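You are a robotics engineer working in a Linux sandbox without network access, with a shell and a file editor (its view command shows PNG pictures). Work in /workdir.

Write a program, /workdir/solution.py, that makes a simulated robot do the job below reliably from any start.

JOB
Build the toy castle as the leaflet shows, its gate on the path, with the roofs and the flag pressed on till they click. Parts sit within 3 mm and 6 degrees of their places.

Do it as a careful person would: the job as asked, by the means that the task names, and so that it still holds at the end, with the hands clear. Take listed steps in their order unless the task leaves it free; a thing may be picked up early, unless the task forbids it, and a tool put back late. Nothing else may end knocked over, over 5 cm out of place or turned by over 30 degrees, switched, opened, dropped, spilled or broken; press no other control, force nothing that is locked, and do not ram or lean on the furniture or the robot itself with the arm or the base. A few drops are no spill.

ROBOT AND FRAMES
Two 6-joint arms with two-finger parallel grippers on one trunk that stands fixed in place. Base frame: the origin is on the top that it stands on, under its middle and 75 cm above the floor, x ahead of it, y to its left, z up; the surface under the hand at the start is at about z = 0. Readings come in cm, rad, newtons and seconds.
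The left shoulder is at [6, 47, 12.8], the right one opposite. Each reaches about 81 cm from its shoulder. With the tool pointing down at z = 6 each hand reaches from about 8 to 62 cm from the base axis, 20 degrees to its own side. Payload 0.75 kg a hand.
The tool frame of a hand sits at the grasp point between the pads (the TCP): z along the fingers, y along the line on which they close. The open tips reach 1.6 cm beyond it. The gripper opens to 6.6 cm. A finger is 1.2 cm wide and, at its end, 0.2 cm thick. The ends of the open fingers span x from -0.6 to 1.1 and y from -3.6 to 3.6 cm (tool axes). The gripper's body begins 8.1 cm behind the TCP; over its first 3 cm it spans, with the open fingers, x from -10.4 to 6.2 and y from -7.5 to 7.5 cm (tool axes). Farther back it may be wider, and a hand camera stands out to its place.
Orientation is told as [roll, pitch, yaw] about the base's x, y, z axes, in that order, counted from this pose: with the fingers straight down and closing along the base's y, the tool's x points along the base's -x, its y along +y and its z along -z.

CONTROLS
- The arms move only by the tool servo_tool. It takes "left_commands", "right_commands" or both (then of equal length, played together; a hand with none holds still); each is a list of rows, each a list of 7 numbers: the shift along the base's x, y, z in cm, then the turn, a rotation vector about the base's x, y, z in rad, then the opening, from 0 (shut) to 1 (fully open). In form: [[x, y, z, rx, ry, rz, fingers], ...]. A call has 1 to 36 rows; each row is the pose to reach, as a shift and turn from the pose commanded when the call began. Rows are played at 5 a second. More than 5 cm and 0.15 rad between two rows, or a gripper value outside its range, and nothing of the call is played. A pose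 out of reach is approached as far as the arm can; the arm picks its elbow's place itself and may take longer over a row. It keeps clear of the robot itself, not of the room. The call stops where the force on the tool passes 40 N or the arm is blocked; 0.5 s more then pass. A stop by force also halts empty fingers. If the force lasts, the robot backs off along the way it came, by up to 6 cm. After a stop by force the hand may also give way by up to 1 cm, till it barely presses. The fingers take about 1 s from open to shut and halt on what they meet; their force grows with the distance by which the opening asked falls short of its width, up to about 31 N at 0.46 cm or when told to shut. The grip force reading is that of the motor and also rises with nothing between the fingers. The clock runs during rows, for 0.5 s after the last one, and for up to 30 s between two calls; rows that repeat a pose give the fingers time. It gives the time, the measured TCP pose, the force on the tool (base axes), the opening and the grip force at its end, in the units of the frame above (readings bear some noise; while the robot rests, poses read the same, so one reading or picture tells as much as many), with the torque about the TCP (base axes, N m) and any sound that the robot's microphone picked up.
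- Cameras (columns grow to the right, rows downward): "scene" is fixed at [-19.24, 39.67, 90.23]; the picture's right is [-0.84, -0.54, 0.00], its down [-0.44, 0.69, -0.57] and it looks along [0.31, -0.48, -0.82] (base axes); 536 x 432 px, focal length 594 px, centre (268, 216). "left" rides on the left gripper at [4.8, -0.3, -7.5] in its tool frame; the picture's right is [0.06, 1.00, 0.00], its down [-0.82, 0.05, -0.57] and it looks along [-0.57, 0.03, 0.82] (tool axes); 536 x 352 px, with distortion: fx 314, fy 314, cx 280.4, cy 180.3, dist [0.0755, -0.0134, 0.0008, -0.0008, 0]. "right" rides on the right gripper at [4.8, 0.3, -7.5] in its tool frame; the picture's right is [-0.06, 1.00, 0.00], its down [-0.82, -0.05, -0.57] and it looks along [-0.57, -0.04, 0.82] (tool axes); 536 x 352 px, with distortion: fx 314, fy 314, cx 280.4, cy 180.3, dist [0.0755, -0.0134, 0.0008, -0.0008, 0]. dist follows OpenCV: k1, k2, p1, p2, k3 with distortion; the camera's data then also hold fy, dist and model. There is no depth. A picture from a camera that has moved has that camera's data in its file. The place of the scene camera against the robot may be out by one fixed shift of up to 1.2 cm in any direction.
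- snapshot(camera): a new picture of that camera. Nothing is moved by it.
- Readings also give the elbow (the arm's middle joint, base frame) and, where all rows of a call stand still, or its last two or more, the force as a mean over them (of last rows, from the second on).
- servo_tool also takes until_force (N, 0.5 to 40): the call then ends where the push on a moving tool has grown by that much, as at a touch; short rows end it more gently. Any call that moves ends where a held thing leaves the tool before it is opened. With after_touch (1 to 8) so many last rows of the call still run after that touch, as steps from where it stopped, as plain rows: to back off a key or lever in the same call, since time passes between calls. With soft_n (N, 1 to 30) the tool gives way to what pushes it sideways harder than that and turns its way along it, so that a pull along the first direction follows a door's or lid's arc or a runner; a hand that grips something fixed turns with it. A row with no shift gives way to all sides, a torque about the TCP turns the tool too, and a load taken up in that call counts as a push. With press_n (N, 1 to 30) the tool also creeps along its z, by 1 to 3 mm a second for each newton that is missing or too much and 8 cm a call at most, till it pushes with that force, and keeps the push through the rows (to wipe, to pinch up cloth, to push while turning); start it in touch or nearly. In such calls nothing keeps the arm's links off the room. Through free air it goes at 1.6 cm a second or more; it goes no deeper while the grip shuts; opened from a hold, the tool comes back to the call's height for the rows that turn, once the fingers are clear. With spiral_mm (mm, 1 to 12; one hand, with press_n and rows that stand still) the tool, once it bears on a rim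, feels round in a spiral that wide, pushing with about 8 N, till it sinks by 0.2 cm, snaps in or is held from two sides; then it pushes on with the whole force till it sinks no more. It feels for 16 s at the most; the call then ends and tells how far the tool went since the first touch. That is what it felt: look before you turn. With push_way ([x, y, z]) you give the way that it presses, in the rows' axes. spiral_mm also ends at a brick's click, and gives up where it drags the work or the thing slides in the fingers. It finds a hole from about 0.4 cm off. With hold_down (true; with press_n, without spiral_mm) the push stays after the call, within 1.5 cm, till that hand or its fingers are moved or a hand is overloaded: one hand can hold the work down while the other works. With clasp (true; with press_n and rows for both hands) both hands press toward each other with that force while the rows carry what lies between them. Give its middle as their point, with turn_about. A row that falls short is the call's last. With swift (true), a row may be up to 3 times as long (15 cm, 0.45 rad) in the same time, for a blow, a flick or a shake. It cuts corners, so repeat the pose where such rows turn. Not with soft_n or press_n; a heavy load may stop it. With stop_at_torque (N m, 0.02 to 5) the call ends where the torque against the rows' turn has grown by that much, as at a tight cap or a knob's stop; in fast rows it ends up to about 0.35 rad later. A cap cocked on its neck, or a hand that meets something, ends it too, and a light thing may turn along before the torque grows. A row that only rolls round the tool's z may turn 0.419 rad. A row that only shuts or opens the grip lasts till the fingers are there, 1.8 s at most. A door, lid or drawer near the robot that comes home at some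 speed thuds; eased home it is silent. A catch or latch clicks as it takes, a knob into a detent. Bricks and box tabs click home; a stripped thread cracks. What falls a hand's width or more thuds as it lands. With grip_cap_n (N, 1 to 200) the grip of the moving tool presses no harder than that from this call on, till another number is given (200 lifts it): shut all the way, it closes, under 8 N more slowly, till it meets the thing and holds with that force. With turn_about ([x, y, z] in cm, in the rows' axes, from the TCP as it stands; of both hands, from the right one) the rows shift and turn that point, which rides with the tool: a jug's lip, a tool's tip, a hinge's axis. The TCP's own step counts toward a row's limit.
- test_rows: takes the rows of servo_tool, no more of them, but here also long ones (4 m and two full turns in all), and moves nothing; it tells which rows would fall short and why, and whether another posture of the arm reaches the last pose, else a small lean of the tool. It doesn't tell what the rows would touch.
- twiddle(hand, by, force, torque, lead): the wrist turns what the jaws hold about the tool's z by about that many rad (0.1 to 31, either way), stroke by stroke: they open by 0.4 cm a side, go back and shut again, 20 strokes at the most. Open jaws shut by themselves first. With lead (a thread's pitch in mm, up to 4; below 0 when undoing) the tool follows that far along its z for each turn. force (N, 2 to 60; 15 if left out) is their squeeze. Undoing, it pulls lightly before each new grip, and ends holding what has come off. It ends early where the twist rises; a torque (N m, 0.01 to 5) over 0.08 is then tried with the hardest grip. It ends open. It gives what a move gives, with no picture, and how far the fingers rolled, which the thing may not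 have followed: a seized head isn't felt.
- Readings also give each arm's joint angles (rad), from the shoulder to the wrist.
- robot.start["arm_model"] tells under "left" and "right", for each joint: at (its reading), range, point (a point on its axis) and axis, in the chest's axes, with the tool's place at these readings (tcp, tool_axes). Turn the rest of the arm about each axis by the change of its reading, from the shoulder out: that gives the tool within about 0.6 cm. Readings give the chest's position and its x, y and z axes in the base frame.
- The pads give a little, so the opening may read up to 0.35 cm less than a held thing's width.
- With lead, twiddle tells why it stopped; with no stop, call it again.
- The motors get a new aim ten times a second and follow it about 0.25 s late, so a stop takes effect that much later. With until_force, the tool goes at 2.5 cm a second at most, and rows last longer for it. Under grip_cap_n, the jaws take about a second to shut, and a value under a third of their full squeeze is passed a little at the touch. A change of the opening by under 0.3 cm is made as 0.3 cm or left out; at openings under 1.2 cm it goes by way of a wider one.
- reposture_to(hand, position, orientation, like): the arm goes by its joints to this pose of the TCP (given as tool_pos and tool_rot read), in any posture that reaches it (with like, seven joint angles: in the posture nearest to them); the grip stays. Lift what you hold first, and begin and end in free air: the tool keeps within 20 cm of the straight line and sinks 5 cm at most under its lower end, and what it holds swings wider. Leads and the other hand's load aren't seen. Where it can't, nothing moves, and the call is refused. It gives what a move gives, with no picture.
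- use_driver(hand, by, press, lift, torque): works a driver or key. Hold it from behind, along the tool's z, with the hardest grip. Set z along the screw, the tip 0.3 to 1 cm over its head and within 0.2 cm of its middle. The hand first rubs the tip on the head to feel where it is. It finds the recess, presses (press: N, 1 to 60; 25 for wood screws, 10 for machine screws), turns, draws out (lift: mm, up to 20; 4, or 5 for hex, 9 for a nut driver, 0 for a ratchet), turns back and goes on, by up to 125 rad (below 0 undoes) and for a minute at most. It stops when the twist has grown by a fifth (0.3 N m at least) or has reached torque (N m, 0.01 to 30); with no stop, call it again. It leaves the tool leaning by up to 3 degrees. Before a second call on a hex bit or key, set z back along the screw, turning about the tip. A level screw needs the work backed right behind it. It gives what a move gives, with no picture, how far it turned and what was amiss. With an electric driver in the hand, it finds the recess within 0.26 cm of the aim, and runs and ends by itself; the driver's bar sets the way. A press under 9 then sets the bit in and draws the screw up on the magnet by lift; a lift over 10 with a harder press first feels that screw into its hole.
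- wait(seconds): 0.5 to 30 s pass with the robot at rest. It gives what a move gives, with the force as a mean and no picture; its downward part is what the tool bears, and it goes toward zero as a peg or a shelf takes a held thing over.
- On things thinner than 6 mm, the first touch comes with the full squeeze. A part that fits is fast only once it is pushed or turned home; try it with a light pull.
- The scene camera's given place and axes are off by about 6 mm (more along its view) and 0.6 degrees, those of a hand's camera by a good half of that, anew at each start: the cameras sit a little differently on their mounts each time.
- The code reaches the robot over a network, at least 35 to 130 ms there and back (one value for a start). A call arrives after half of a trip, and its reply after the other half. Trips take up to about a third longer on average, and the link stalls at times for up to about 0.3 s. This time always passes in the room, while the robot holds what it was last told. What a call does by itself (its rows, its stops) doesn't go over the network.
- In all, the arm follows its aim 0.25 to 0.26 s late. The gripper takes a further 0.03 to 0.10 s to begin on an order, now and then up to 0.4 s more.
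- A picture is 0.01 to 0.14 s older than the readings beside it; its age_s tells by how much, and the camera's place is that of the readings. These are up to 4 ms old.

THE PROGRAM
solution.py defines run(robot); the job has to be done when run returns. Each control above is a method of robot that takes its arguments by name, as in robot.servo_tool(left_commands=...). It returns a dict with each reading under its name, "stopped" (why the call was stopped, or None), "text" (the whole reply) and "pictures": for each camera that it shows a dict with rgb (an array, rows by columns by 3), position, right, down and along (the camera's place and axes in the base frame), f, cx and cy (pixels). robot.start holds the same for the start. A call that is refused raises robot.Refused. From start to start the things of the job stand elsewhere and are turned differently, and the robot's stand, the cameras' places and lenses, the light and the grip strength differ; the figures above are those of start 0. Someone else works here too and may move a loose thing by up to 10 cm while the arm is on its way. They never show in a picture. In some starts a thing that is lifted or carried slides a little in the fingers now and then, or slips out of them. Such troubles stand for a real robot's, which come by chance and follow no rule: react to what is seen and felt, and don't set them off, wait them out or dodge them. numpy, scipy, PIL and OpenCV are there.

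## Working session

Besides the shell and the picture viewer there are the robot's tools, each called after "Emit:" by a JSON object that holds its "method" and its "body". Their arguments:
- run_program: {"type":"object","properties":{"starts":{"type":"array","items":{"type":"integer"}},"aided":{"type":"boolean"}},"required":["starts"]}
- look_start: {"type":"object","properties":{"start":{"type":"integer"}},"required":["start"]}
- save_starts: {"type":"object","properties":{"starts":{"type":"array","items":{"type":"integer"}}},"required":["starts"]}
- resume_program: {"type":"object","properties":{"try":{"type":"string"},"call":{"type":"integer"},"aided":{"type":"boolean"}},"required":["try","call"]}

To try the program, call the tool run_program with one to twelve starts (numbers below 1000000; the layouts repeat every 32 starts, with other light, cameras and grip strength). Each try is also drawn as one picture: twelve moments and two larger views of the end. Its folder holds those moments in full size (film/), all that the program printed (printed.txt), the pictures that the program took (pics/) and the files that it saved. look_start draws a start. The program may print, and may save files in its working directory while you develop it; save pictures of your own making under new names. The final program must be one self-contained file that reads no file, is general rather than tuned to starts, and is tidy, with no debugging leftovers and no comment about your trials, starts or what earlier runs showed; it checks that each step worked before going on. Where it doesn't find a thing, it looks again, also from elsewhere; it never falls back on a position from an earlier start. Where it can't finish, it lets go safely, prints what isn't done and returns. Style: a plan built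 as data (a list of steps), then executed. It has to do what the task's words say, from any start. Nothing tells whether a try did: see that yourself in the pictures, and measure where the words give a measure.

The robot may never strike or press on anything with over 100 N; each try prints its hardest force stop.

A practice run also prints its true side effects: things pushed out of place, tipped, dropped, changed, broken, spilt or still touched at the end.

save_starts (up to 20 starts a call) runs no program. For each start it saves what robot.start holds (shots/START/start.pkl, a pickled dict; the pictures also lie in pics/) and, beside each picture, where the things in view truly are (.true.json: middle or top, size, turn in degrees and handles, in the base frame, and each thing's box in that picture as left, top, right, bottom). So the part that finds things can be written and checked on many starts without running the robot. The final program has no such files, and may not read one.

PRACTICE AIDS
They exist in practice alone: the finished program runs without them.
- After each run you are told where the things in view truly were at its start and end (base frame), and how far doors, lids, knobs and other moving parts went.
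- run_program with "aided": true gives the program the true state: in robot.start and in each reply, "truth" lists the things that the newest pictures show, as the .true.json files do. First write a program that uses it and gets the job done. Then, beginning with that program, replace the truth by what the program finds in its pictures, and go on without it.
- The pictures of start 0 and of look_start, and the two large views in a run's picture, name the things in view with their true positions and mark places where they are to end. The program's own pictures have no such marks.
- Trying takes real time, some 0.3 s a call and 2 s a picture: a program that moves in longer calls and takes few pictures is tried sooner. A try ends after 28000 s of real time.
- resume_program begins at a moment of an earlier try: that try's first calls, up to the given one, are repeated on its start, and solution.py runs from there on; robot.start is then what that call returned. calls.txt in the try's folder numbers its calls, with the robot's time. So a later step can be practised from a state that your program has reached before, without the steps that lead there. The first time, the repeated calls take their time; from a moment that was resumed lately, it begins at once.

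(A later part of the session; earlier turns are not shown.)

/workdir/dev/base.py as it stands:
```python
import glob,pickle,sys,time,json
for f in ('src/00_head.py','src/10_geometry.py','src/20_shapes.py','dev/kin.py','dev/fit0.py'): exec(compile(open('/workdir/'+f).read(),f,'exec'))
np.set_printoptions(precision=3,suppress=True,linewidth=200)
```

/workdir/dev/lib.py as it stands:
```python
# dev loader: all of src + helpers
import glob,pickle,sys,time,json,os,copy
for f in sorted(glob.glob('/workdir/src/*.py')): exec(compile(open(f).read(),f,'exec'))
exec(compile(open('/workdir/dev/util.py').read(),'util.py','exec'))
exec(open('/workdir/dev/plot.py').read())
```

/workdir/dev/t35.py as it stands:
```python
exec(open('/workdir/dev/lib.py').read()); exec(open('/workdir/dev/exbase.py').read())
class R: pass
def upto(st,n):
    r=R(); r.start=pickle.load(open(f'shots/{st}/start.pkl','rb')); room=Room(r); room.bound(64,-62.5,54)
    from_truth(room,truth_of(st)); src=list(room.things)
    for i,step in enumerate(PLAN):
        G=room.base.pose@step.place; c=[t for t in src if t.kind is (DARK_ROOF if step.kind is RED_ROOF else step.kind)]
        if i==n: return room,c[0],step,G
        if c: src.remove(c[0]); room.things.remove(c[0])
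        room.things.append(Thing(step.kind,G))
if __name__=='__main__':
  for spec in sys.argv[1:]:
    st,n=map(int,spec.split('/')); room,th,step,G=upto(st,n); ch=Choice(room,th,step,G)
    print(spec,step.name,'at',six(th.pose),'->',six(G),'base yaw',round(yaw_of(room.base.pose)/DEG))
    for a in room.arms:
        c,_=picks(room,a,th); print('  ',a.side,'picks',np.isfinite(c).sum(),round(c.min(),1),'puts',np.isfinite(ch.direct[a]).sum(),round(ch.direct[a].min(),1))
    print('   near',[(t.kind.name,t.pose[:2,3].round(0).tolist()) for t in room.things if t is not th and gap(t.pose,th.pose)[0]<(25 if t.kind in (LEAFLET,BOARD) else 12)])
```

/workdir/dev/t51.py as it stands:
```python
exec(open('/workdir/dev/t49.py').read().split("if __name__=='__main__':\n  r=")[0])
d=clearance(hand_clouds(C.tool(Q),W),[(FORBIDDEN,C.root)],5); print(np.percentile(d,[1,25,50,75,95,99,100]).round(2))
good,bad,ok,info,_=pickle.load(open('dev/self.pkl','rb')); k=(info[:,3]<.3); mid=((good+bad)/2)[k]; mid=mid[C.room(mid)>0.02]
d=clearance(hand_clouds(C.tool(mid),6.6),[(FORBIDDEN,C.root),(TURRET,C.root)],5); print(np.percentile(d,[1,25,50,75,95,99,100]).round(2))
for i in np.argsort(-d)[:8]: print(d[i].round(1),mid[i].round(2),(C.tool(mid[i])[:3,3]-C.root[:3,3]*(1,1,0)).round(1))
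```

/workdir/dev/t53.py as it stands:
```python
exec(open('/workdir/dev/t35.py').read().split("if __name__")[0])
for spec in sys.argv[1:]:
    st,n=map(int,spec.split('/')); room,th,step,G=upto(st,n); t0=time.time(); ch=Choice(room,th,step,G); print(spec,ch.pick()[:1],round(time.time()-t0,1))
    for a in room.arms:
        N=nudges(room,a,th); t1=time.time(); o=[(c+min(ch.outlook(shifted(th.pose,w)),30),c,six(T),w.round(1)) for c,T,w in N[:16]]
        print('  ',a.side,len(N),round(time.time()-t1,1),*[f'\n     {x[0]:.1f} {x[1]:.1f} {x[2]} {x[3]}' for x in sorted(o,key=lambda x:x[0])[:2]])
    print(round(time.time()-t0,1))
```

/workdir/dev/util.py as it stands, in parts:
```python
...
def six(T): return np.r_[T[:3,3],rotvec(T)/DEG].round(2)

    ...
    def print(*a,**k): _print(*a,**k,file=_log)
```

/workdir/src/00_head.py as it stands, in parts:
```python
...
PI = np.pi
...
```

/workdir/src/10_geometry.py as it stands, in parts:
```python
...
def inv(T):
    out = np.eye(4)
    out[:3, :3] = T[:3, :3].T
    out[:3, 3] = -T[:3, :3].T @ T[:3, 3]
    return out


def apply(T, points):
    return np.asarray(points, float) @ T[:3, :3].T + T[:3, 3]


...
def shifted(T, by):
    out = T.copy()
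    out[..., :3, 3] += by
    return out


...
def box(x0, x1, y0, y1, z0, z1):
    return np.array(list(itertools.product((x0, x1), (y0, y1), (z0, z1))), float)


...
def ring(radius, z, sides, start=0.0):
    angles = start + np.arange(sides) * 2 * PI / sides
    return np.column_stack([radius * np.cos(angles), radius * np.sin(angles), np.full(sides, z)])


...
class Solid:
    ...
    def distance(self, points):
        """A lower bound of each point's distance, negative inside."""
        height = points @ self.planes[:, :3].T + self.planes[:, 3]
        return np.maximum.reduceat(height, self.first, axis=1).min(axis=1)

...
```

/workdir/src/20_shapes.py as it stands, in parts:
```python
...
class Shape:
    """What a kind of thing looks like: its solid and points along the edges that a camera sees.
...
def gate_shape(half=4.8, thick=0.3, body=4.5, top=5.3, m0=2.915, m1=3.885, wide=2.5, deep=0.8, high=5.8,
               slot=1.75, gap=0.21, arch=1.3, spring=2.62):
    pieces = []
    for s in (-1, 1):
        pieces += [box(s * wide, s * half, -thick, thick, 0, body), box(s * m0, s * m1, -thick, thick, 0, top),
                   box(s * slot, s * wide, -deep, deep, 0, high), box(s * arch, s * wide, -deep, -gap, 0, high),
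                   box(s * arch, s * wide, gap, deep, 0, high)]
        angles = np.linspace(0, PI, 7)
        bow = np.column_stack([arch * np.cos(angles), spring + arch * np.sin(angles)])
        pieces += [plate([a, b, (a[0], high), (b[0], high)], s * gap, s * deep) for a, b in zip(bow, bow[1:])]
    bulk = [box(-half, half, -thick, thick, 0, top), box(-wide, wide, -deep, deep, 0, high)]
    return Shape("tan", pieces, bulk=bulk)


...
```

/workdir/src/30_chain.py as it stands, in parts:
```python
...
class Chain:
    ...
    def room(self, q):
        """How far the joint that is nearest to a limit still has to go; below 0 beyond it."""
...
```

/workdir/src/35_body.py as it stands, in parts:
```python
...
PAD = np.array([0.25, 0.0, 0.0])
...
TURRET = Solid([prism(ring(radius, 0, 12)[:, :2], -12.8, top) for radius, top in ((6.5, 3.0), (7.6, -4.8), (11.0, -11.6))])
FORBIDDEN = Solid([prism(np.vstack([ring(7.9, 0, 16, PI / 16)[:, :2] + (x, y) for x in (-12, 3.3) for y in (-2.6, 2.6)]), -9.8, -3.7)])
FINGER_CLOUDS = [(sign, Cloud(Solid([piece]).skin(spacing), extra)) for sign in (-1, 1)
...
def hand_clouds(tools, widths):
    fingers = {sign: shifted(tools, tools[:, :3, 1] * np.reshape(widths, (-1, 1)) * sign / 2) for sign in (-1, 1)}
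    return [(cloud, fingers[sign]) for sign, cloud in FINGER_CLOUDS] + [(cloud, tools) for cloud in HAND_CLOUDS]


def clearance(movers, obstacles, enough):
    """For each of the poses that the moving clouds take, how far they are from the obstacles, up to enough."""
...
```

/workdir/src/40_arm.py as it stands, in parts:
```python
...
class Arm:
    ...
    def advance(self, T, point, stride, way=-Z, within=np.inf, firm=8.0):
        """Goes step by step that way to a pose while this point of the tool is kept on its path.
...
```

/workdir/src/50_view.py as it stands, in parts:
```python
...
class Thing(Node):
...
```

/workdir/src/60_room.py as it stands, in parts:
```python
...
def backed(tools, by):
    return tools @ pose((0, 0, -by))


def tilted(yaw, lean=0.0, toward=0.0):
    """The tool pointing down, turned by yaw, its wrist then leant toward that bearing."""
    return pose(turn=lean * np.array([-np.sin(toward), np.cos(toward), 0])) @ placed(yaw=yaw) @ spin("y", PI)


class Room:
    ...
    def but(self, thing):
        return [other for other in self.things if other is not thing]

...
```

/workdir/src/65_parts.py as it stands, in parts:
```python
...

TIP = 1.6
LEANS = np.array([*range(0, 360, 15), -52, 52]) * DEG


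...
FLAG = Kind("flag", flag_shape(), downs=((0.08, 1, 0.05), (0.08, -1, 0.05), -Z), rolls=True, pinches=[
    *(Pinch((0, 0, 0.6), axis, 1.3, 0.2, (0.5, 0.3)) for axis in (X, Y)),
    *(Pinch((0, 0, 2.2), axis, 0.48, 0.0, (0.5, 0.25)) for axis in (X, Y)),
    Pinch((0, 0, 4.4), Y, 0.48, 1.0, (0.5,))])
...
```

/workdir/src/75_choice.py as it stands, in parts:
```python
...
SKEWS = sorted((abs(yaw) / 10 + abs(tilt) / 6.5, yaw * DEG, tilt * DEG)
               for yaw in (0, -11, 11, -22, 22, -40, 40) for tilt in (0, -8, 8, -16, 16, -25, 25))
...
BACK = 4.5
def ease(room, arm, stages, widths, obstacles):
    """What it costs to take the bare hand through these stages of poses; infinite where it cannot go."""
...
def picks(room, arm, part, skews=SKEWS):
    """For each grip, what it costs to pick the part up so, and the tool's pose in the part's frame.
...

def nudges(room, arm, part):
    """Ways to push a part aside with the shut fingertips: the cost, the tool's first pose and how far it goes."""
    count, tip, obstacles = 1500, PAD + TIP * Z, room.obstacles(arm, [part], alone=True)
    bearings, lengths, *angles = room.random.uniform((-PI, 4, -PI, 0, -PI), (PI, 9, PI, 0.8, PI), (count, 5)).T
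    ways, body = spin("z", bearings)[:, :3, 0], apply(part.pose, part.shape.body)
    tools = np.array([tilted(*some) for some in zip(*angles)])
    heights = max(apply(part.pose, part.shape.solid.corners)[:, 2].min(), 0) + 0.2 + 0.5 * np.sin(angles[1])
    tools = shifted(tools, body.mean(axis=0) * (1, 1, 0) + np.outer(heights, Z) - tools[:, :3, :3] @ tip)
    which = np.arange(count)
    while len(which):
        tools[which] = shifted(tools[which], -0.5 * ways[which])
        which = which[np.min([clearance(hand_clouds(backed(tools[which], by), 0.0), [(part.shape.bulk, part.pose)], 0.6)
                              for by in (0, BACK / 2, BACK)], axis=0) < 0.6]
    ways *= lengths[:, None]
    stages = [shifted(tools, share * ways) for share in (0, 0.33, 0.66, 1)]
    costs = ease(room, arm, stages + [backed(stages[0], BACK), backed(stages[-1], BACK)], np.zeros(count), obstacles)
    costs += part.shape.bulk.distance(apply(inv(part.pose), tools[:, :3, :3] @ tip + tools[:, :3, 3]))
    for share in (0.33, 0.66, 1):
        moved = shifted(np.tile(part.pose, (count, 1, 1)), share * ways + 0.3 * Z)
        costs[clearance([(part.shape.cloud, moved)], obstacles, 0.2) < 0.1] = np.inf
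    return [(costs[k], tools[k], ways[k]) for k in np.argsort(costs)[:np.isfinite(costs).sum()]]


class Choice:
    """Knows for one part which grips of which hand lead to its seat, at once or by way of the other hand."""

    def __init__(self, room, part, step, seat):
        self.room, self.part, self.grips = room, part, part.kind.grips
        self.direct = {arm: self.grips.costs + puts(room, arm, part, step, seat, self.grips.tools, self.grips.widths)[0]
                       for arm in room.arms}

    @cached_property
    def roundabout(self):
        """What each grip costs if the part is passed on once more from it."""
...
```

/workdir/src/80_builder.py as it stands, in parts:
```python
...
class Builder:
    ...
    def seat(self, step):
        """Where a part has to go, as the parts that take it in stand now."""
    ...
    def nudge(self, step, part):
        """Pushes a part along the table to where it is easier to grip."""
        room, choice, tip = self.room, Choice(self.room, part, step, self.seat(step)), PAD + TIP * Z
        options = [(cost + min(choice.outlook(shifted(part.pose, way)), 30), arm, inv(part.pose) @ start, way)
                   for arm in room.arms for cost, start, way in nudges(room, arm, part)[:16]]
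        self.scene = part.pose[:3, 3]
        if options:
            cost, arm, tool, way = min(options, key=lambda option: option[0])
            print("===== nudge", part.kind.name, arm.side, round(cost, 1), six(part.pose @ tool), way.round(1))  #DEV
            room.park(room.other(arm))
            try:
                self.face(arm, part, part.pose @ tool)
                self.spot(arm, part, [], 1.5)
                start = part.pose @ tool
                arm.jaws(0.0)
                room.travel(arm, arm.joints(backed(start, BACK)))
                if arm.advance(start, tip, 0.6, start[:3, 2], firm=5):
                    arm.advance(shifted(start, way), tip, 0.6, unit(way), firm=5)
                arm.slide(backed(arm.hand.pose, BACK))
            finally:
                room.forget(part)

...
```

```bash
cd /workdir; export OMP_NUM_THREADS=1; python3 - <<'E'
p='src/20_shapes.py'; s=open(p).read()
s=s.replace('''    bulk = [box(-half, half, -thick, thick, 0, top), box(-wide, wide, -deep, deep, 0, high)]
    return Shape("tan", pieces, bulk=bulk)''','''        bulk += [box(s * wide, s * half, -thick, thick, 0, top), box(s * arch, s * wide, -deep, deep, 0, high)]
    return Shape("tan", pieces, bulk=bulk)''')
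s=s.replace('''               slot=1.75, gap=0.21, arch=1.3, spring=2.62):
    pieces = []''','''               slot=1.75, gap=0.21, arch=1.3, spring=2.62):
    pieces, bulk = [], [box(-arch, arch, -deep, deep, 3.8, high)]''')
open(p,'w').write(s)
p='src/75_choice.py'; s=open(p).read()
s=s.replace('''    for share in (0.33, 0.66, 1):
        moved = shifted(np.tile(part.pose, (count, 1, 1)), share * ways + 0.3 * Z)
        costs[clearance([(part.shape.cloud, moved)], obstacles, 0.2) < 0.1] = np.inf
    return [(costs[k], tools[k], ways[k]) for k in np.argsort(costs)[:np.isfinite(costs).sum()]]
''','''    which, raised = np.flatnonzero(np.isfinite(costs)), shifted(part.pose, 0.3 * Z)[None]
    least = clearance([(part.shape.cloud, raised)], obstacles, 0.2)[0] - 0.15
    free = [k for k in which if clearance([(part.shape.cloud, shifted(raised.repeat(4, 0), np.outer((0.25, 0.5, 0.75, 1), ways[k])))],
                                          obstacles, 0.2).min() > least]
    return [(costs[k], tools[k], ways[k]) for k in sorted(free, key=costs.__getitem__)]
''')
open(p,'w').write(s)
E
python3 dev/t53.py 13/5 9/5 30/10 24/7 22/5; python3 dev/t52.py 30/10
```

```text
13/5 (np.float64(4.494999999999992),) 2.0
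   left 0 0.0
   right 12 0.2 
     7.4 2.3 [ 42.28 -17.61   1.9  159.18  20.81  -5.39] [-0.2 -7.6  0. ] 
     7.4 1.9 [  42.08  -31.17    1.83 -173.98   18.1    -4.76] [-0.1  6.7  0. ]
11.5
9/5 (np.float64(4.875406645435797),) 1.7
   left 0 0.0
   right 3 0.0 
     9.2 3.3 [ 19.28 -41.7    1.91 133.88 -97.95 -33.99] [ 4.7 -7.1  0. ] 
     9.2 3.3 [ 19.1  -41.69   1.94 152.66 -73.12 -31.93] [ 3.8 -5.7  0. ]
11.0
30/10 (np.float64(36.150955469586535),) 2.3
   left 0 0.0
   right 30 0.1 
     32.1 2.1 [  14.93  -33.4     1.77  -27.45 -154.01   29.74] [-3.9  0.9  0. ] 
     32.4 2.4 [   7.86  -30.07    1.84  -58.38 -152.78   22.59] [ 6.1 -4.9  0. ]
10.0
24/7 (np.float64(11.491366963312014),) 0.6
   left 0 0.0
   right 0 0.0
2.8
22/5 (np.float64(15.865058594620363),) 1.4
   left 0 0.0
   right 1 0.0 
     32.8 2.8 [ 11.89 -32.78   1.68 122.3  -69.6   -2.69] [-5.6  1.   0. ]
15.4
30/10
   right 0.04 40 0 0.127 0 0.04 0.3 45 1.3 [0.0, 0.0, 0.6]
   right -0.1 40 0 0.125 0 -0.1 0.3 45 1.3 [0.0, 0.0, 0.6]
   right -0.1 40 0 0.147 0 -0.1 0.3 38 0.48 [0.0, 0.0, 2.2]
   right -0.14 0 16 0.044 0 -0.14 0.3 16 0.48 [0.0, 0.0, 2.2]
   right -0.14 0 -16 0.069 0 -0.14 0.3 16 0.48 [0.0, 0.0, 2.2]
   right -0.16 11 -8 0.046 0 -0.16 0.3 8 0.48 [0.0, 0.0, 2.2]
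   right -0.17 11 8 0.018 0 -0.17 0.3 8 0.48 [0.0, 0.0, 2.2]
   right -0.18 -11 -16 0.096 0 -0.18 0.3 16 0.48 [0.0, 0.0, 2.2]
```

```bash
cd /workdir; export OMP_NUM_THREADS=1; python3 - <<'E'
p='src/75_choice.py'; s=open(p).read()
old=s[s.index('def nudges('):s.index('class Choice:')]
new='''def nudges(room, arm, part):
    """Ways to push a part aside with the shut fingertips: the cost, the tool's first pose and its way from there."""
    obstacles, own, found = room.obstacles(arm, [part], alone=True), [(part.shape.bulk, part.pose)], []
    angles = room.random.uniform((-PI, 0, -PI), (PI, 0.85, PI), (800, 3))
    tools = np.array([tilted(*some) for some in angles])
    heights = max(apply(part.pose, part.shape.solid.corners)[:, 2].min(), 0) + 0.15 + 0.55 * np.sin(angles[:, 1])
    tools = shifted(tools, np.outer(heights, Z) - tools[:, :3, :3] @ FINGERTIP)
    for way, length in itertools.product(ring(1, 0, 12), (5, 9)):
        moved = np.array([shifted(part.pose, 0.3 * Z + by * way) for by in range(length + 1)])
        free = clearance([(part.shape.cloud, moved)], obstacles, 0.2)
        if free.min() > free[0] - 0.15:
            line = apply(part.pose, part.shape.body).mean(axis=0) - np.outer(np.arange(9, 0, -0.2), way)
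            starts = shifted(tools, line[np.argmax(part.shape.bulk.distance(apply(inv(part.pose), line)) < 1.8)] * (1, 1, 0))
            stages = [shifted(starts, share * (length + 1) * way) for share in (0, 0.33, 0.66, 1)]
            costs = ease(room, arm, stages + [backed(starts, BACK), backed(stages[-1], BACK)], np.zeros(len(starts)), obstacles)
            for k in np.argsort(costs)[:np.isfinite(costs).sum()]:
                if clearance(hand_clouds(np.array([backed(starts[k], by) for by in (0, 2, BACK)]), 0.0), own, 0.3).min() >= 0.3:
                    found.append((costs[k] + length / 10, starts[k], (length + 1) * way))
                    break
    return found


'''
s=s.replace(old,new); open(p,'w').write(s)
p='src/80_builder.py'; s=open(p).read()
s=s.replace("room, choice, tip = self.room, Choice(self.room, part, step, self.seat(step)), PAD + TIP * Z","room, choice = self.room, Choice(self.room, part, step, self.seat(step))")
s=s.replace("nudges(room, arm, part)[:16]]","nudges(room, arm, part)]").replace("arm.advance(start, tip,","arm.advance(start, FINGERTIP,").replace("shifted(start, way), tip,","shifted(start, way), FINGERTIP,").replace("PAD + TIP * Z","FINGERTIP")
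open(p,'w').write(s)
p='src/65_parts.py'; s=open(p).read()
s=s.replace("TIP = 1.6\n","TIP = 1.6\nFINGERTIP = PAD + TIP * Z\n"); open(p,'w').write(s)
E
sed -i 's/N\[:16\]/N/' dev/t53.py; python3 dev/t53.py 13/5 9/5 30/10 24/7 22/5
```

```text
13/5 (np.float64(4.494999999999992),) 1.9
   left 0 0.0
   right 4 0.1 
     6.3 1.2 [  42.04  -17.98    1.83 -166.83   30.85   -0.38] [-0. -6.  0.] 
     6.7 1.2 [  42.42  -32.12    1.84 -154.68  -52.16    7.72] [0. 6. 0.]
2.9
9/5 (np.float64(4.875406645435797),) 1.6
   left 0 0.0
   right 2 0.0 
     7.0 1.2 [  19.91  -42.3     1.82  -83.26 -145.73   16.12] [ 3.  -5.2  0. ] 
     7.4 1.6 [  19.91  -42.3     1.82  -83.26 -145.73   16.12] [ 5.  -8.7  0. ]
3.4
30/10 (np.float64(36.150955469586535),) 2.3
   left 0 0.0
   right 16 0.2 
     31.3 1.3 [ 14.76 -34.62   1.85 139.28 -79.57 -21.04] [-5.2  3.   0. ] 
     31.3 1.3 [  7.15 -30.12   1.82 126.6  -91.06 -24.12] [ 5.2 -3.   0. ]
3.6
24/7 (np.float64(11.491366963312014),) 0.5
   left 0 0.0
   right 0 0.0
0.7
22/5 (np.float64(15.865058594620363),) 1.3
   left 0 0.0
   right 2 0.0 
     31.4 1.4 [  14.52  -36.09    1.8   -68.33 -148.     45.91] [-5.2  3.   0. ] 
     32.0 2.0 [ 14.49 -35.91   1.8  137.95 -50.85 -36.11] [-8.7  5.   0. ]
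1.8
```

```bash
cd /workdir; export OMP_NUM_THREADS=1; cat > dev/t55.py <<'E'
exec(open('/workdir/dev/t35.py').read().split("if __name__")[0])
room,th,step,G=upto(30,10); ch=Choice(room,th,step,G); g=ch.grips; print(six(G))
for d in ((0,0,0),(5,-3,0),(6,3,0)):
    tr=Thing(FLAG,shifted(th.pose,np.array(d,float))); things=room.things; room.things=room.but(th)
    c=picks(room,room.arms[1],tr,SKEWS[:1])[0]; room.things=things
    print(d,np.isfinite(c).sum(),c.min())
    for k in np.argsort(c)[:min(4,np.isfinite(c).sum())]: print('  ',round(c[k],1),g.tools[k][:3,2].round(2),g.widths[k],ch.direct[room.arms[1]][k],ch.roundabout[room.arms[1]][k])
for a in room.arms:
    for k in np.argsort(ch.direct[a])[:6]: print(a.side,ch.direct[a][k].round(1),g.tools[k][:3,2].round(2),g.tools[k][:3,1].round(1),g.tools[k][:3,3].round(1))
E
python3 dev/t55.py
```

```text
[15.5  -5.61 14.5   0.    0.   -8.  ]
(0, 0, 0) 0 inf
(5, -3, 0) 0 inf
(6, 3, 0) 1 1.6501488279613454
   1.7 [ 0.   -0.79 -0.62] 1.3 inf inf
left 2.4 [ 0.   -0.5  -0.87] [-1.  0.  0.] [0.  0.9 1.6]
left 2.6 [ 0.   -0.79 -0.62] [-1.  0.  0.] [0.  1.  2.7]
left 2.6 [ 0.   -0.79 -0.62] [1. 0. 0.] [0.  0.7 3.1]
left 2.6 [ 0.   -0.5  -0.87] [-1.  0.  0.] [0.  0.8 1.4]
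left 2.8 [ 0.   -0.79 -0.62] [-1.  0.  0.] [0.  1.2 2.8]
left 2.8 [ 0.   -0.79 -0.62] [1. 0. 0.] [0.  0.9 3.2]
right 0.7 [-0.26  0.   -0.97] [0. 1. 0.] [0.5 0.  3.2]
right 0.8 [-0.5   0.   -0.87] [0. 1. 0.] [0.8 0.  3. ]
right 0.8 [-0.26  0.   -0.97] [ 0. -1.  0.] [0.  0.  3.3]
right 1.0 [-0.26  0.   -0.97] [0. 1. 0.] [0.6 0.  3.4]
right 1.0 [-0.5   0.   -0.87] [0. 1. 0.] [0.9 0.  3.2]
right 1.1 [-0.26  0.   -0.97] [ 0. -1.  0.] [0.1 0.  3.6]
```

```bash
cd /workdir; export OMP_NUM_THREADS=1; sed -i 's/for y in (-2.6, 2.6)\]), -9.8, -3.7)/for y in (-2.6, 2.6)]), -9.6, -4.8)/' src/35_body.py; python3 dev/t51.py | head -2; python3 dev/t55.py | head -12;  python3 dev/t53.py 30/10 22/5
```

```text
[-1.49 -0.59 -0.39 -0.2   0.29  0.73  1.07]
[-2.02 -0.55 -0.33 -0.04  0.54  0.75  0.91]
[15.5  -5.61 14.5   0.    0.   -8.  ]
(0, 0, 0) 0 inf
(5, -3, 0) 0 inf
(6, 3, 0) 15 0.6100000000000025
   0.6 [ 0. -1.  0.] 0.48 inf inf
   0.6 [ 0. -1.  0.] 0.48 inf inf
   0.7 [ 0. -1.  0.] 0.48 inf inf
   0.7 [ 0. -1.  0.] 0.48 inf inf
left 2.4 [ 0.   -0.5  -0.87] [-1.  0.  0.] [0.  0.9 1.6]
left 2.6 [ 0.   -0.79 -0.62] [-1.  0.  0.] [0.  1.  2.7]
left 2.6 [ 0.   -0.79 -0.62] [1. 0. 0.] [0.  0.7 3.1]
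left 2.6 [ 0.   -0.5  -0.87] [-1.  0.  0.] [0.  0.8 1.4]
30/10 (np.float64(13.147573026288397),) 2.8
   left 0 0.0
   right 16 0.2 
     31.2 1.2 [  14.72  -35.11    1.84  -97.7  -142.31   18.88] [-5.2  3.   0. ] 
     31.3 1.3 [  13.1   -35.83    1.82  -54.12 -157.9    28.54] [-3.   5.2  0. ]
4.3
22/5 (np.float64(17.052674671717366),) 1.9
   left 0 0.0
   right 2 0.0 
     31.4 1.4 [  14.52  -36.09    1.8   -68.33 -148.     45.91] [-5.2  3.   0. ] 
     31.9 1.9 [  14.57  -35.94    1.71   96.36 -111.65  -12.64] [-8.7  5.   0. ]
2.5
```

```bash
cd /workdir && ls && wc -l src/*.py && cat dev/mk.sh && cat dev/full.py | head -80
```

```text
__pycache__
dev
pics
runs
shots
solution.py
src
start0
view
    21 src/00_head.py
   246 src/10_geometry.py
   148 src/20_shapes.py
    70 src/30_chain.py
    57 src/35_body.py
   198 src/40_arm.py
    33 src/45_colour.py
   319 src/50_view.py
    43 src/55_calibration.py
   230 src/60_room.py
   113 src/65_parts.py
    52 src/70_plan.py
   217 src/75_choice.py
   385 src/78_finder.py
   485 src/80_builder.py
    40 src/90_run.py
  2657 total
#!/bin/bash
cd /workdir; cat src/*.py dev/util.py dev/exbase.py "$@" > solution.py; python3 -m py_compile solution.py
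_run=run
def _resume(robot,path):
    b=load(robot,path); room=b.room
    for a in room.arms:
        a.__dict__.setdefault('doubt',0.01); a.clicked=False
    PATCH(b)
    build(robot,b)
    for arm in room.arms:
        if arm.held: attempt(robot,b.put_down,arm)
    for arm in room.arms: attempt(robot,room.park,arm)
    print('built',list(b.built),'fast',b.fast); _print(len(b.built),'built; fast',b.fast)
def PATCH(b):
    b.flawed=[]
    for t in b.room.things:
        if t.parent is None and t.kind not in (BASE,BOARD,LEAFLET): unsink(t,b.room.but(t))
def run(robot):
    import traceback,json
    try:
        t=robot.start.get('time',0)
        if t>1:
            idx=json.load(open('/workdir/dev/resume.json')); k=min(idx,key=lambda k:abs(float(k)-t)); print('resume',t,idx[k]); _resume(robot,idx[k])
        else: _run(robot)
    except Exception: print(traceback.format_exc()); _print('CRASH',traceback.format_exc()[-600:])
```

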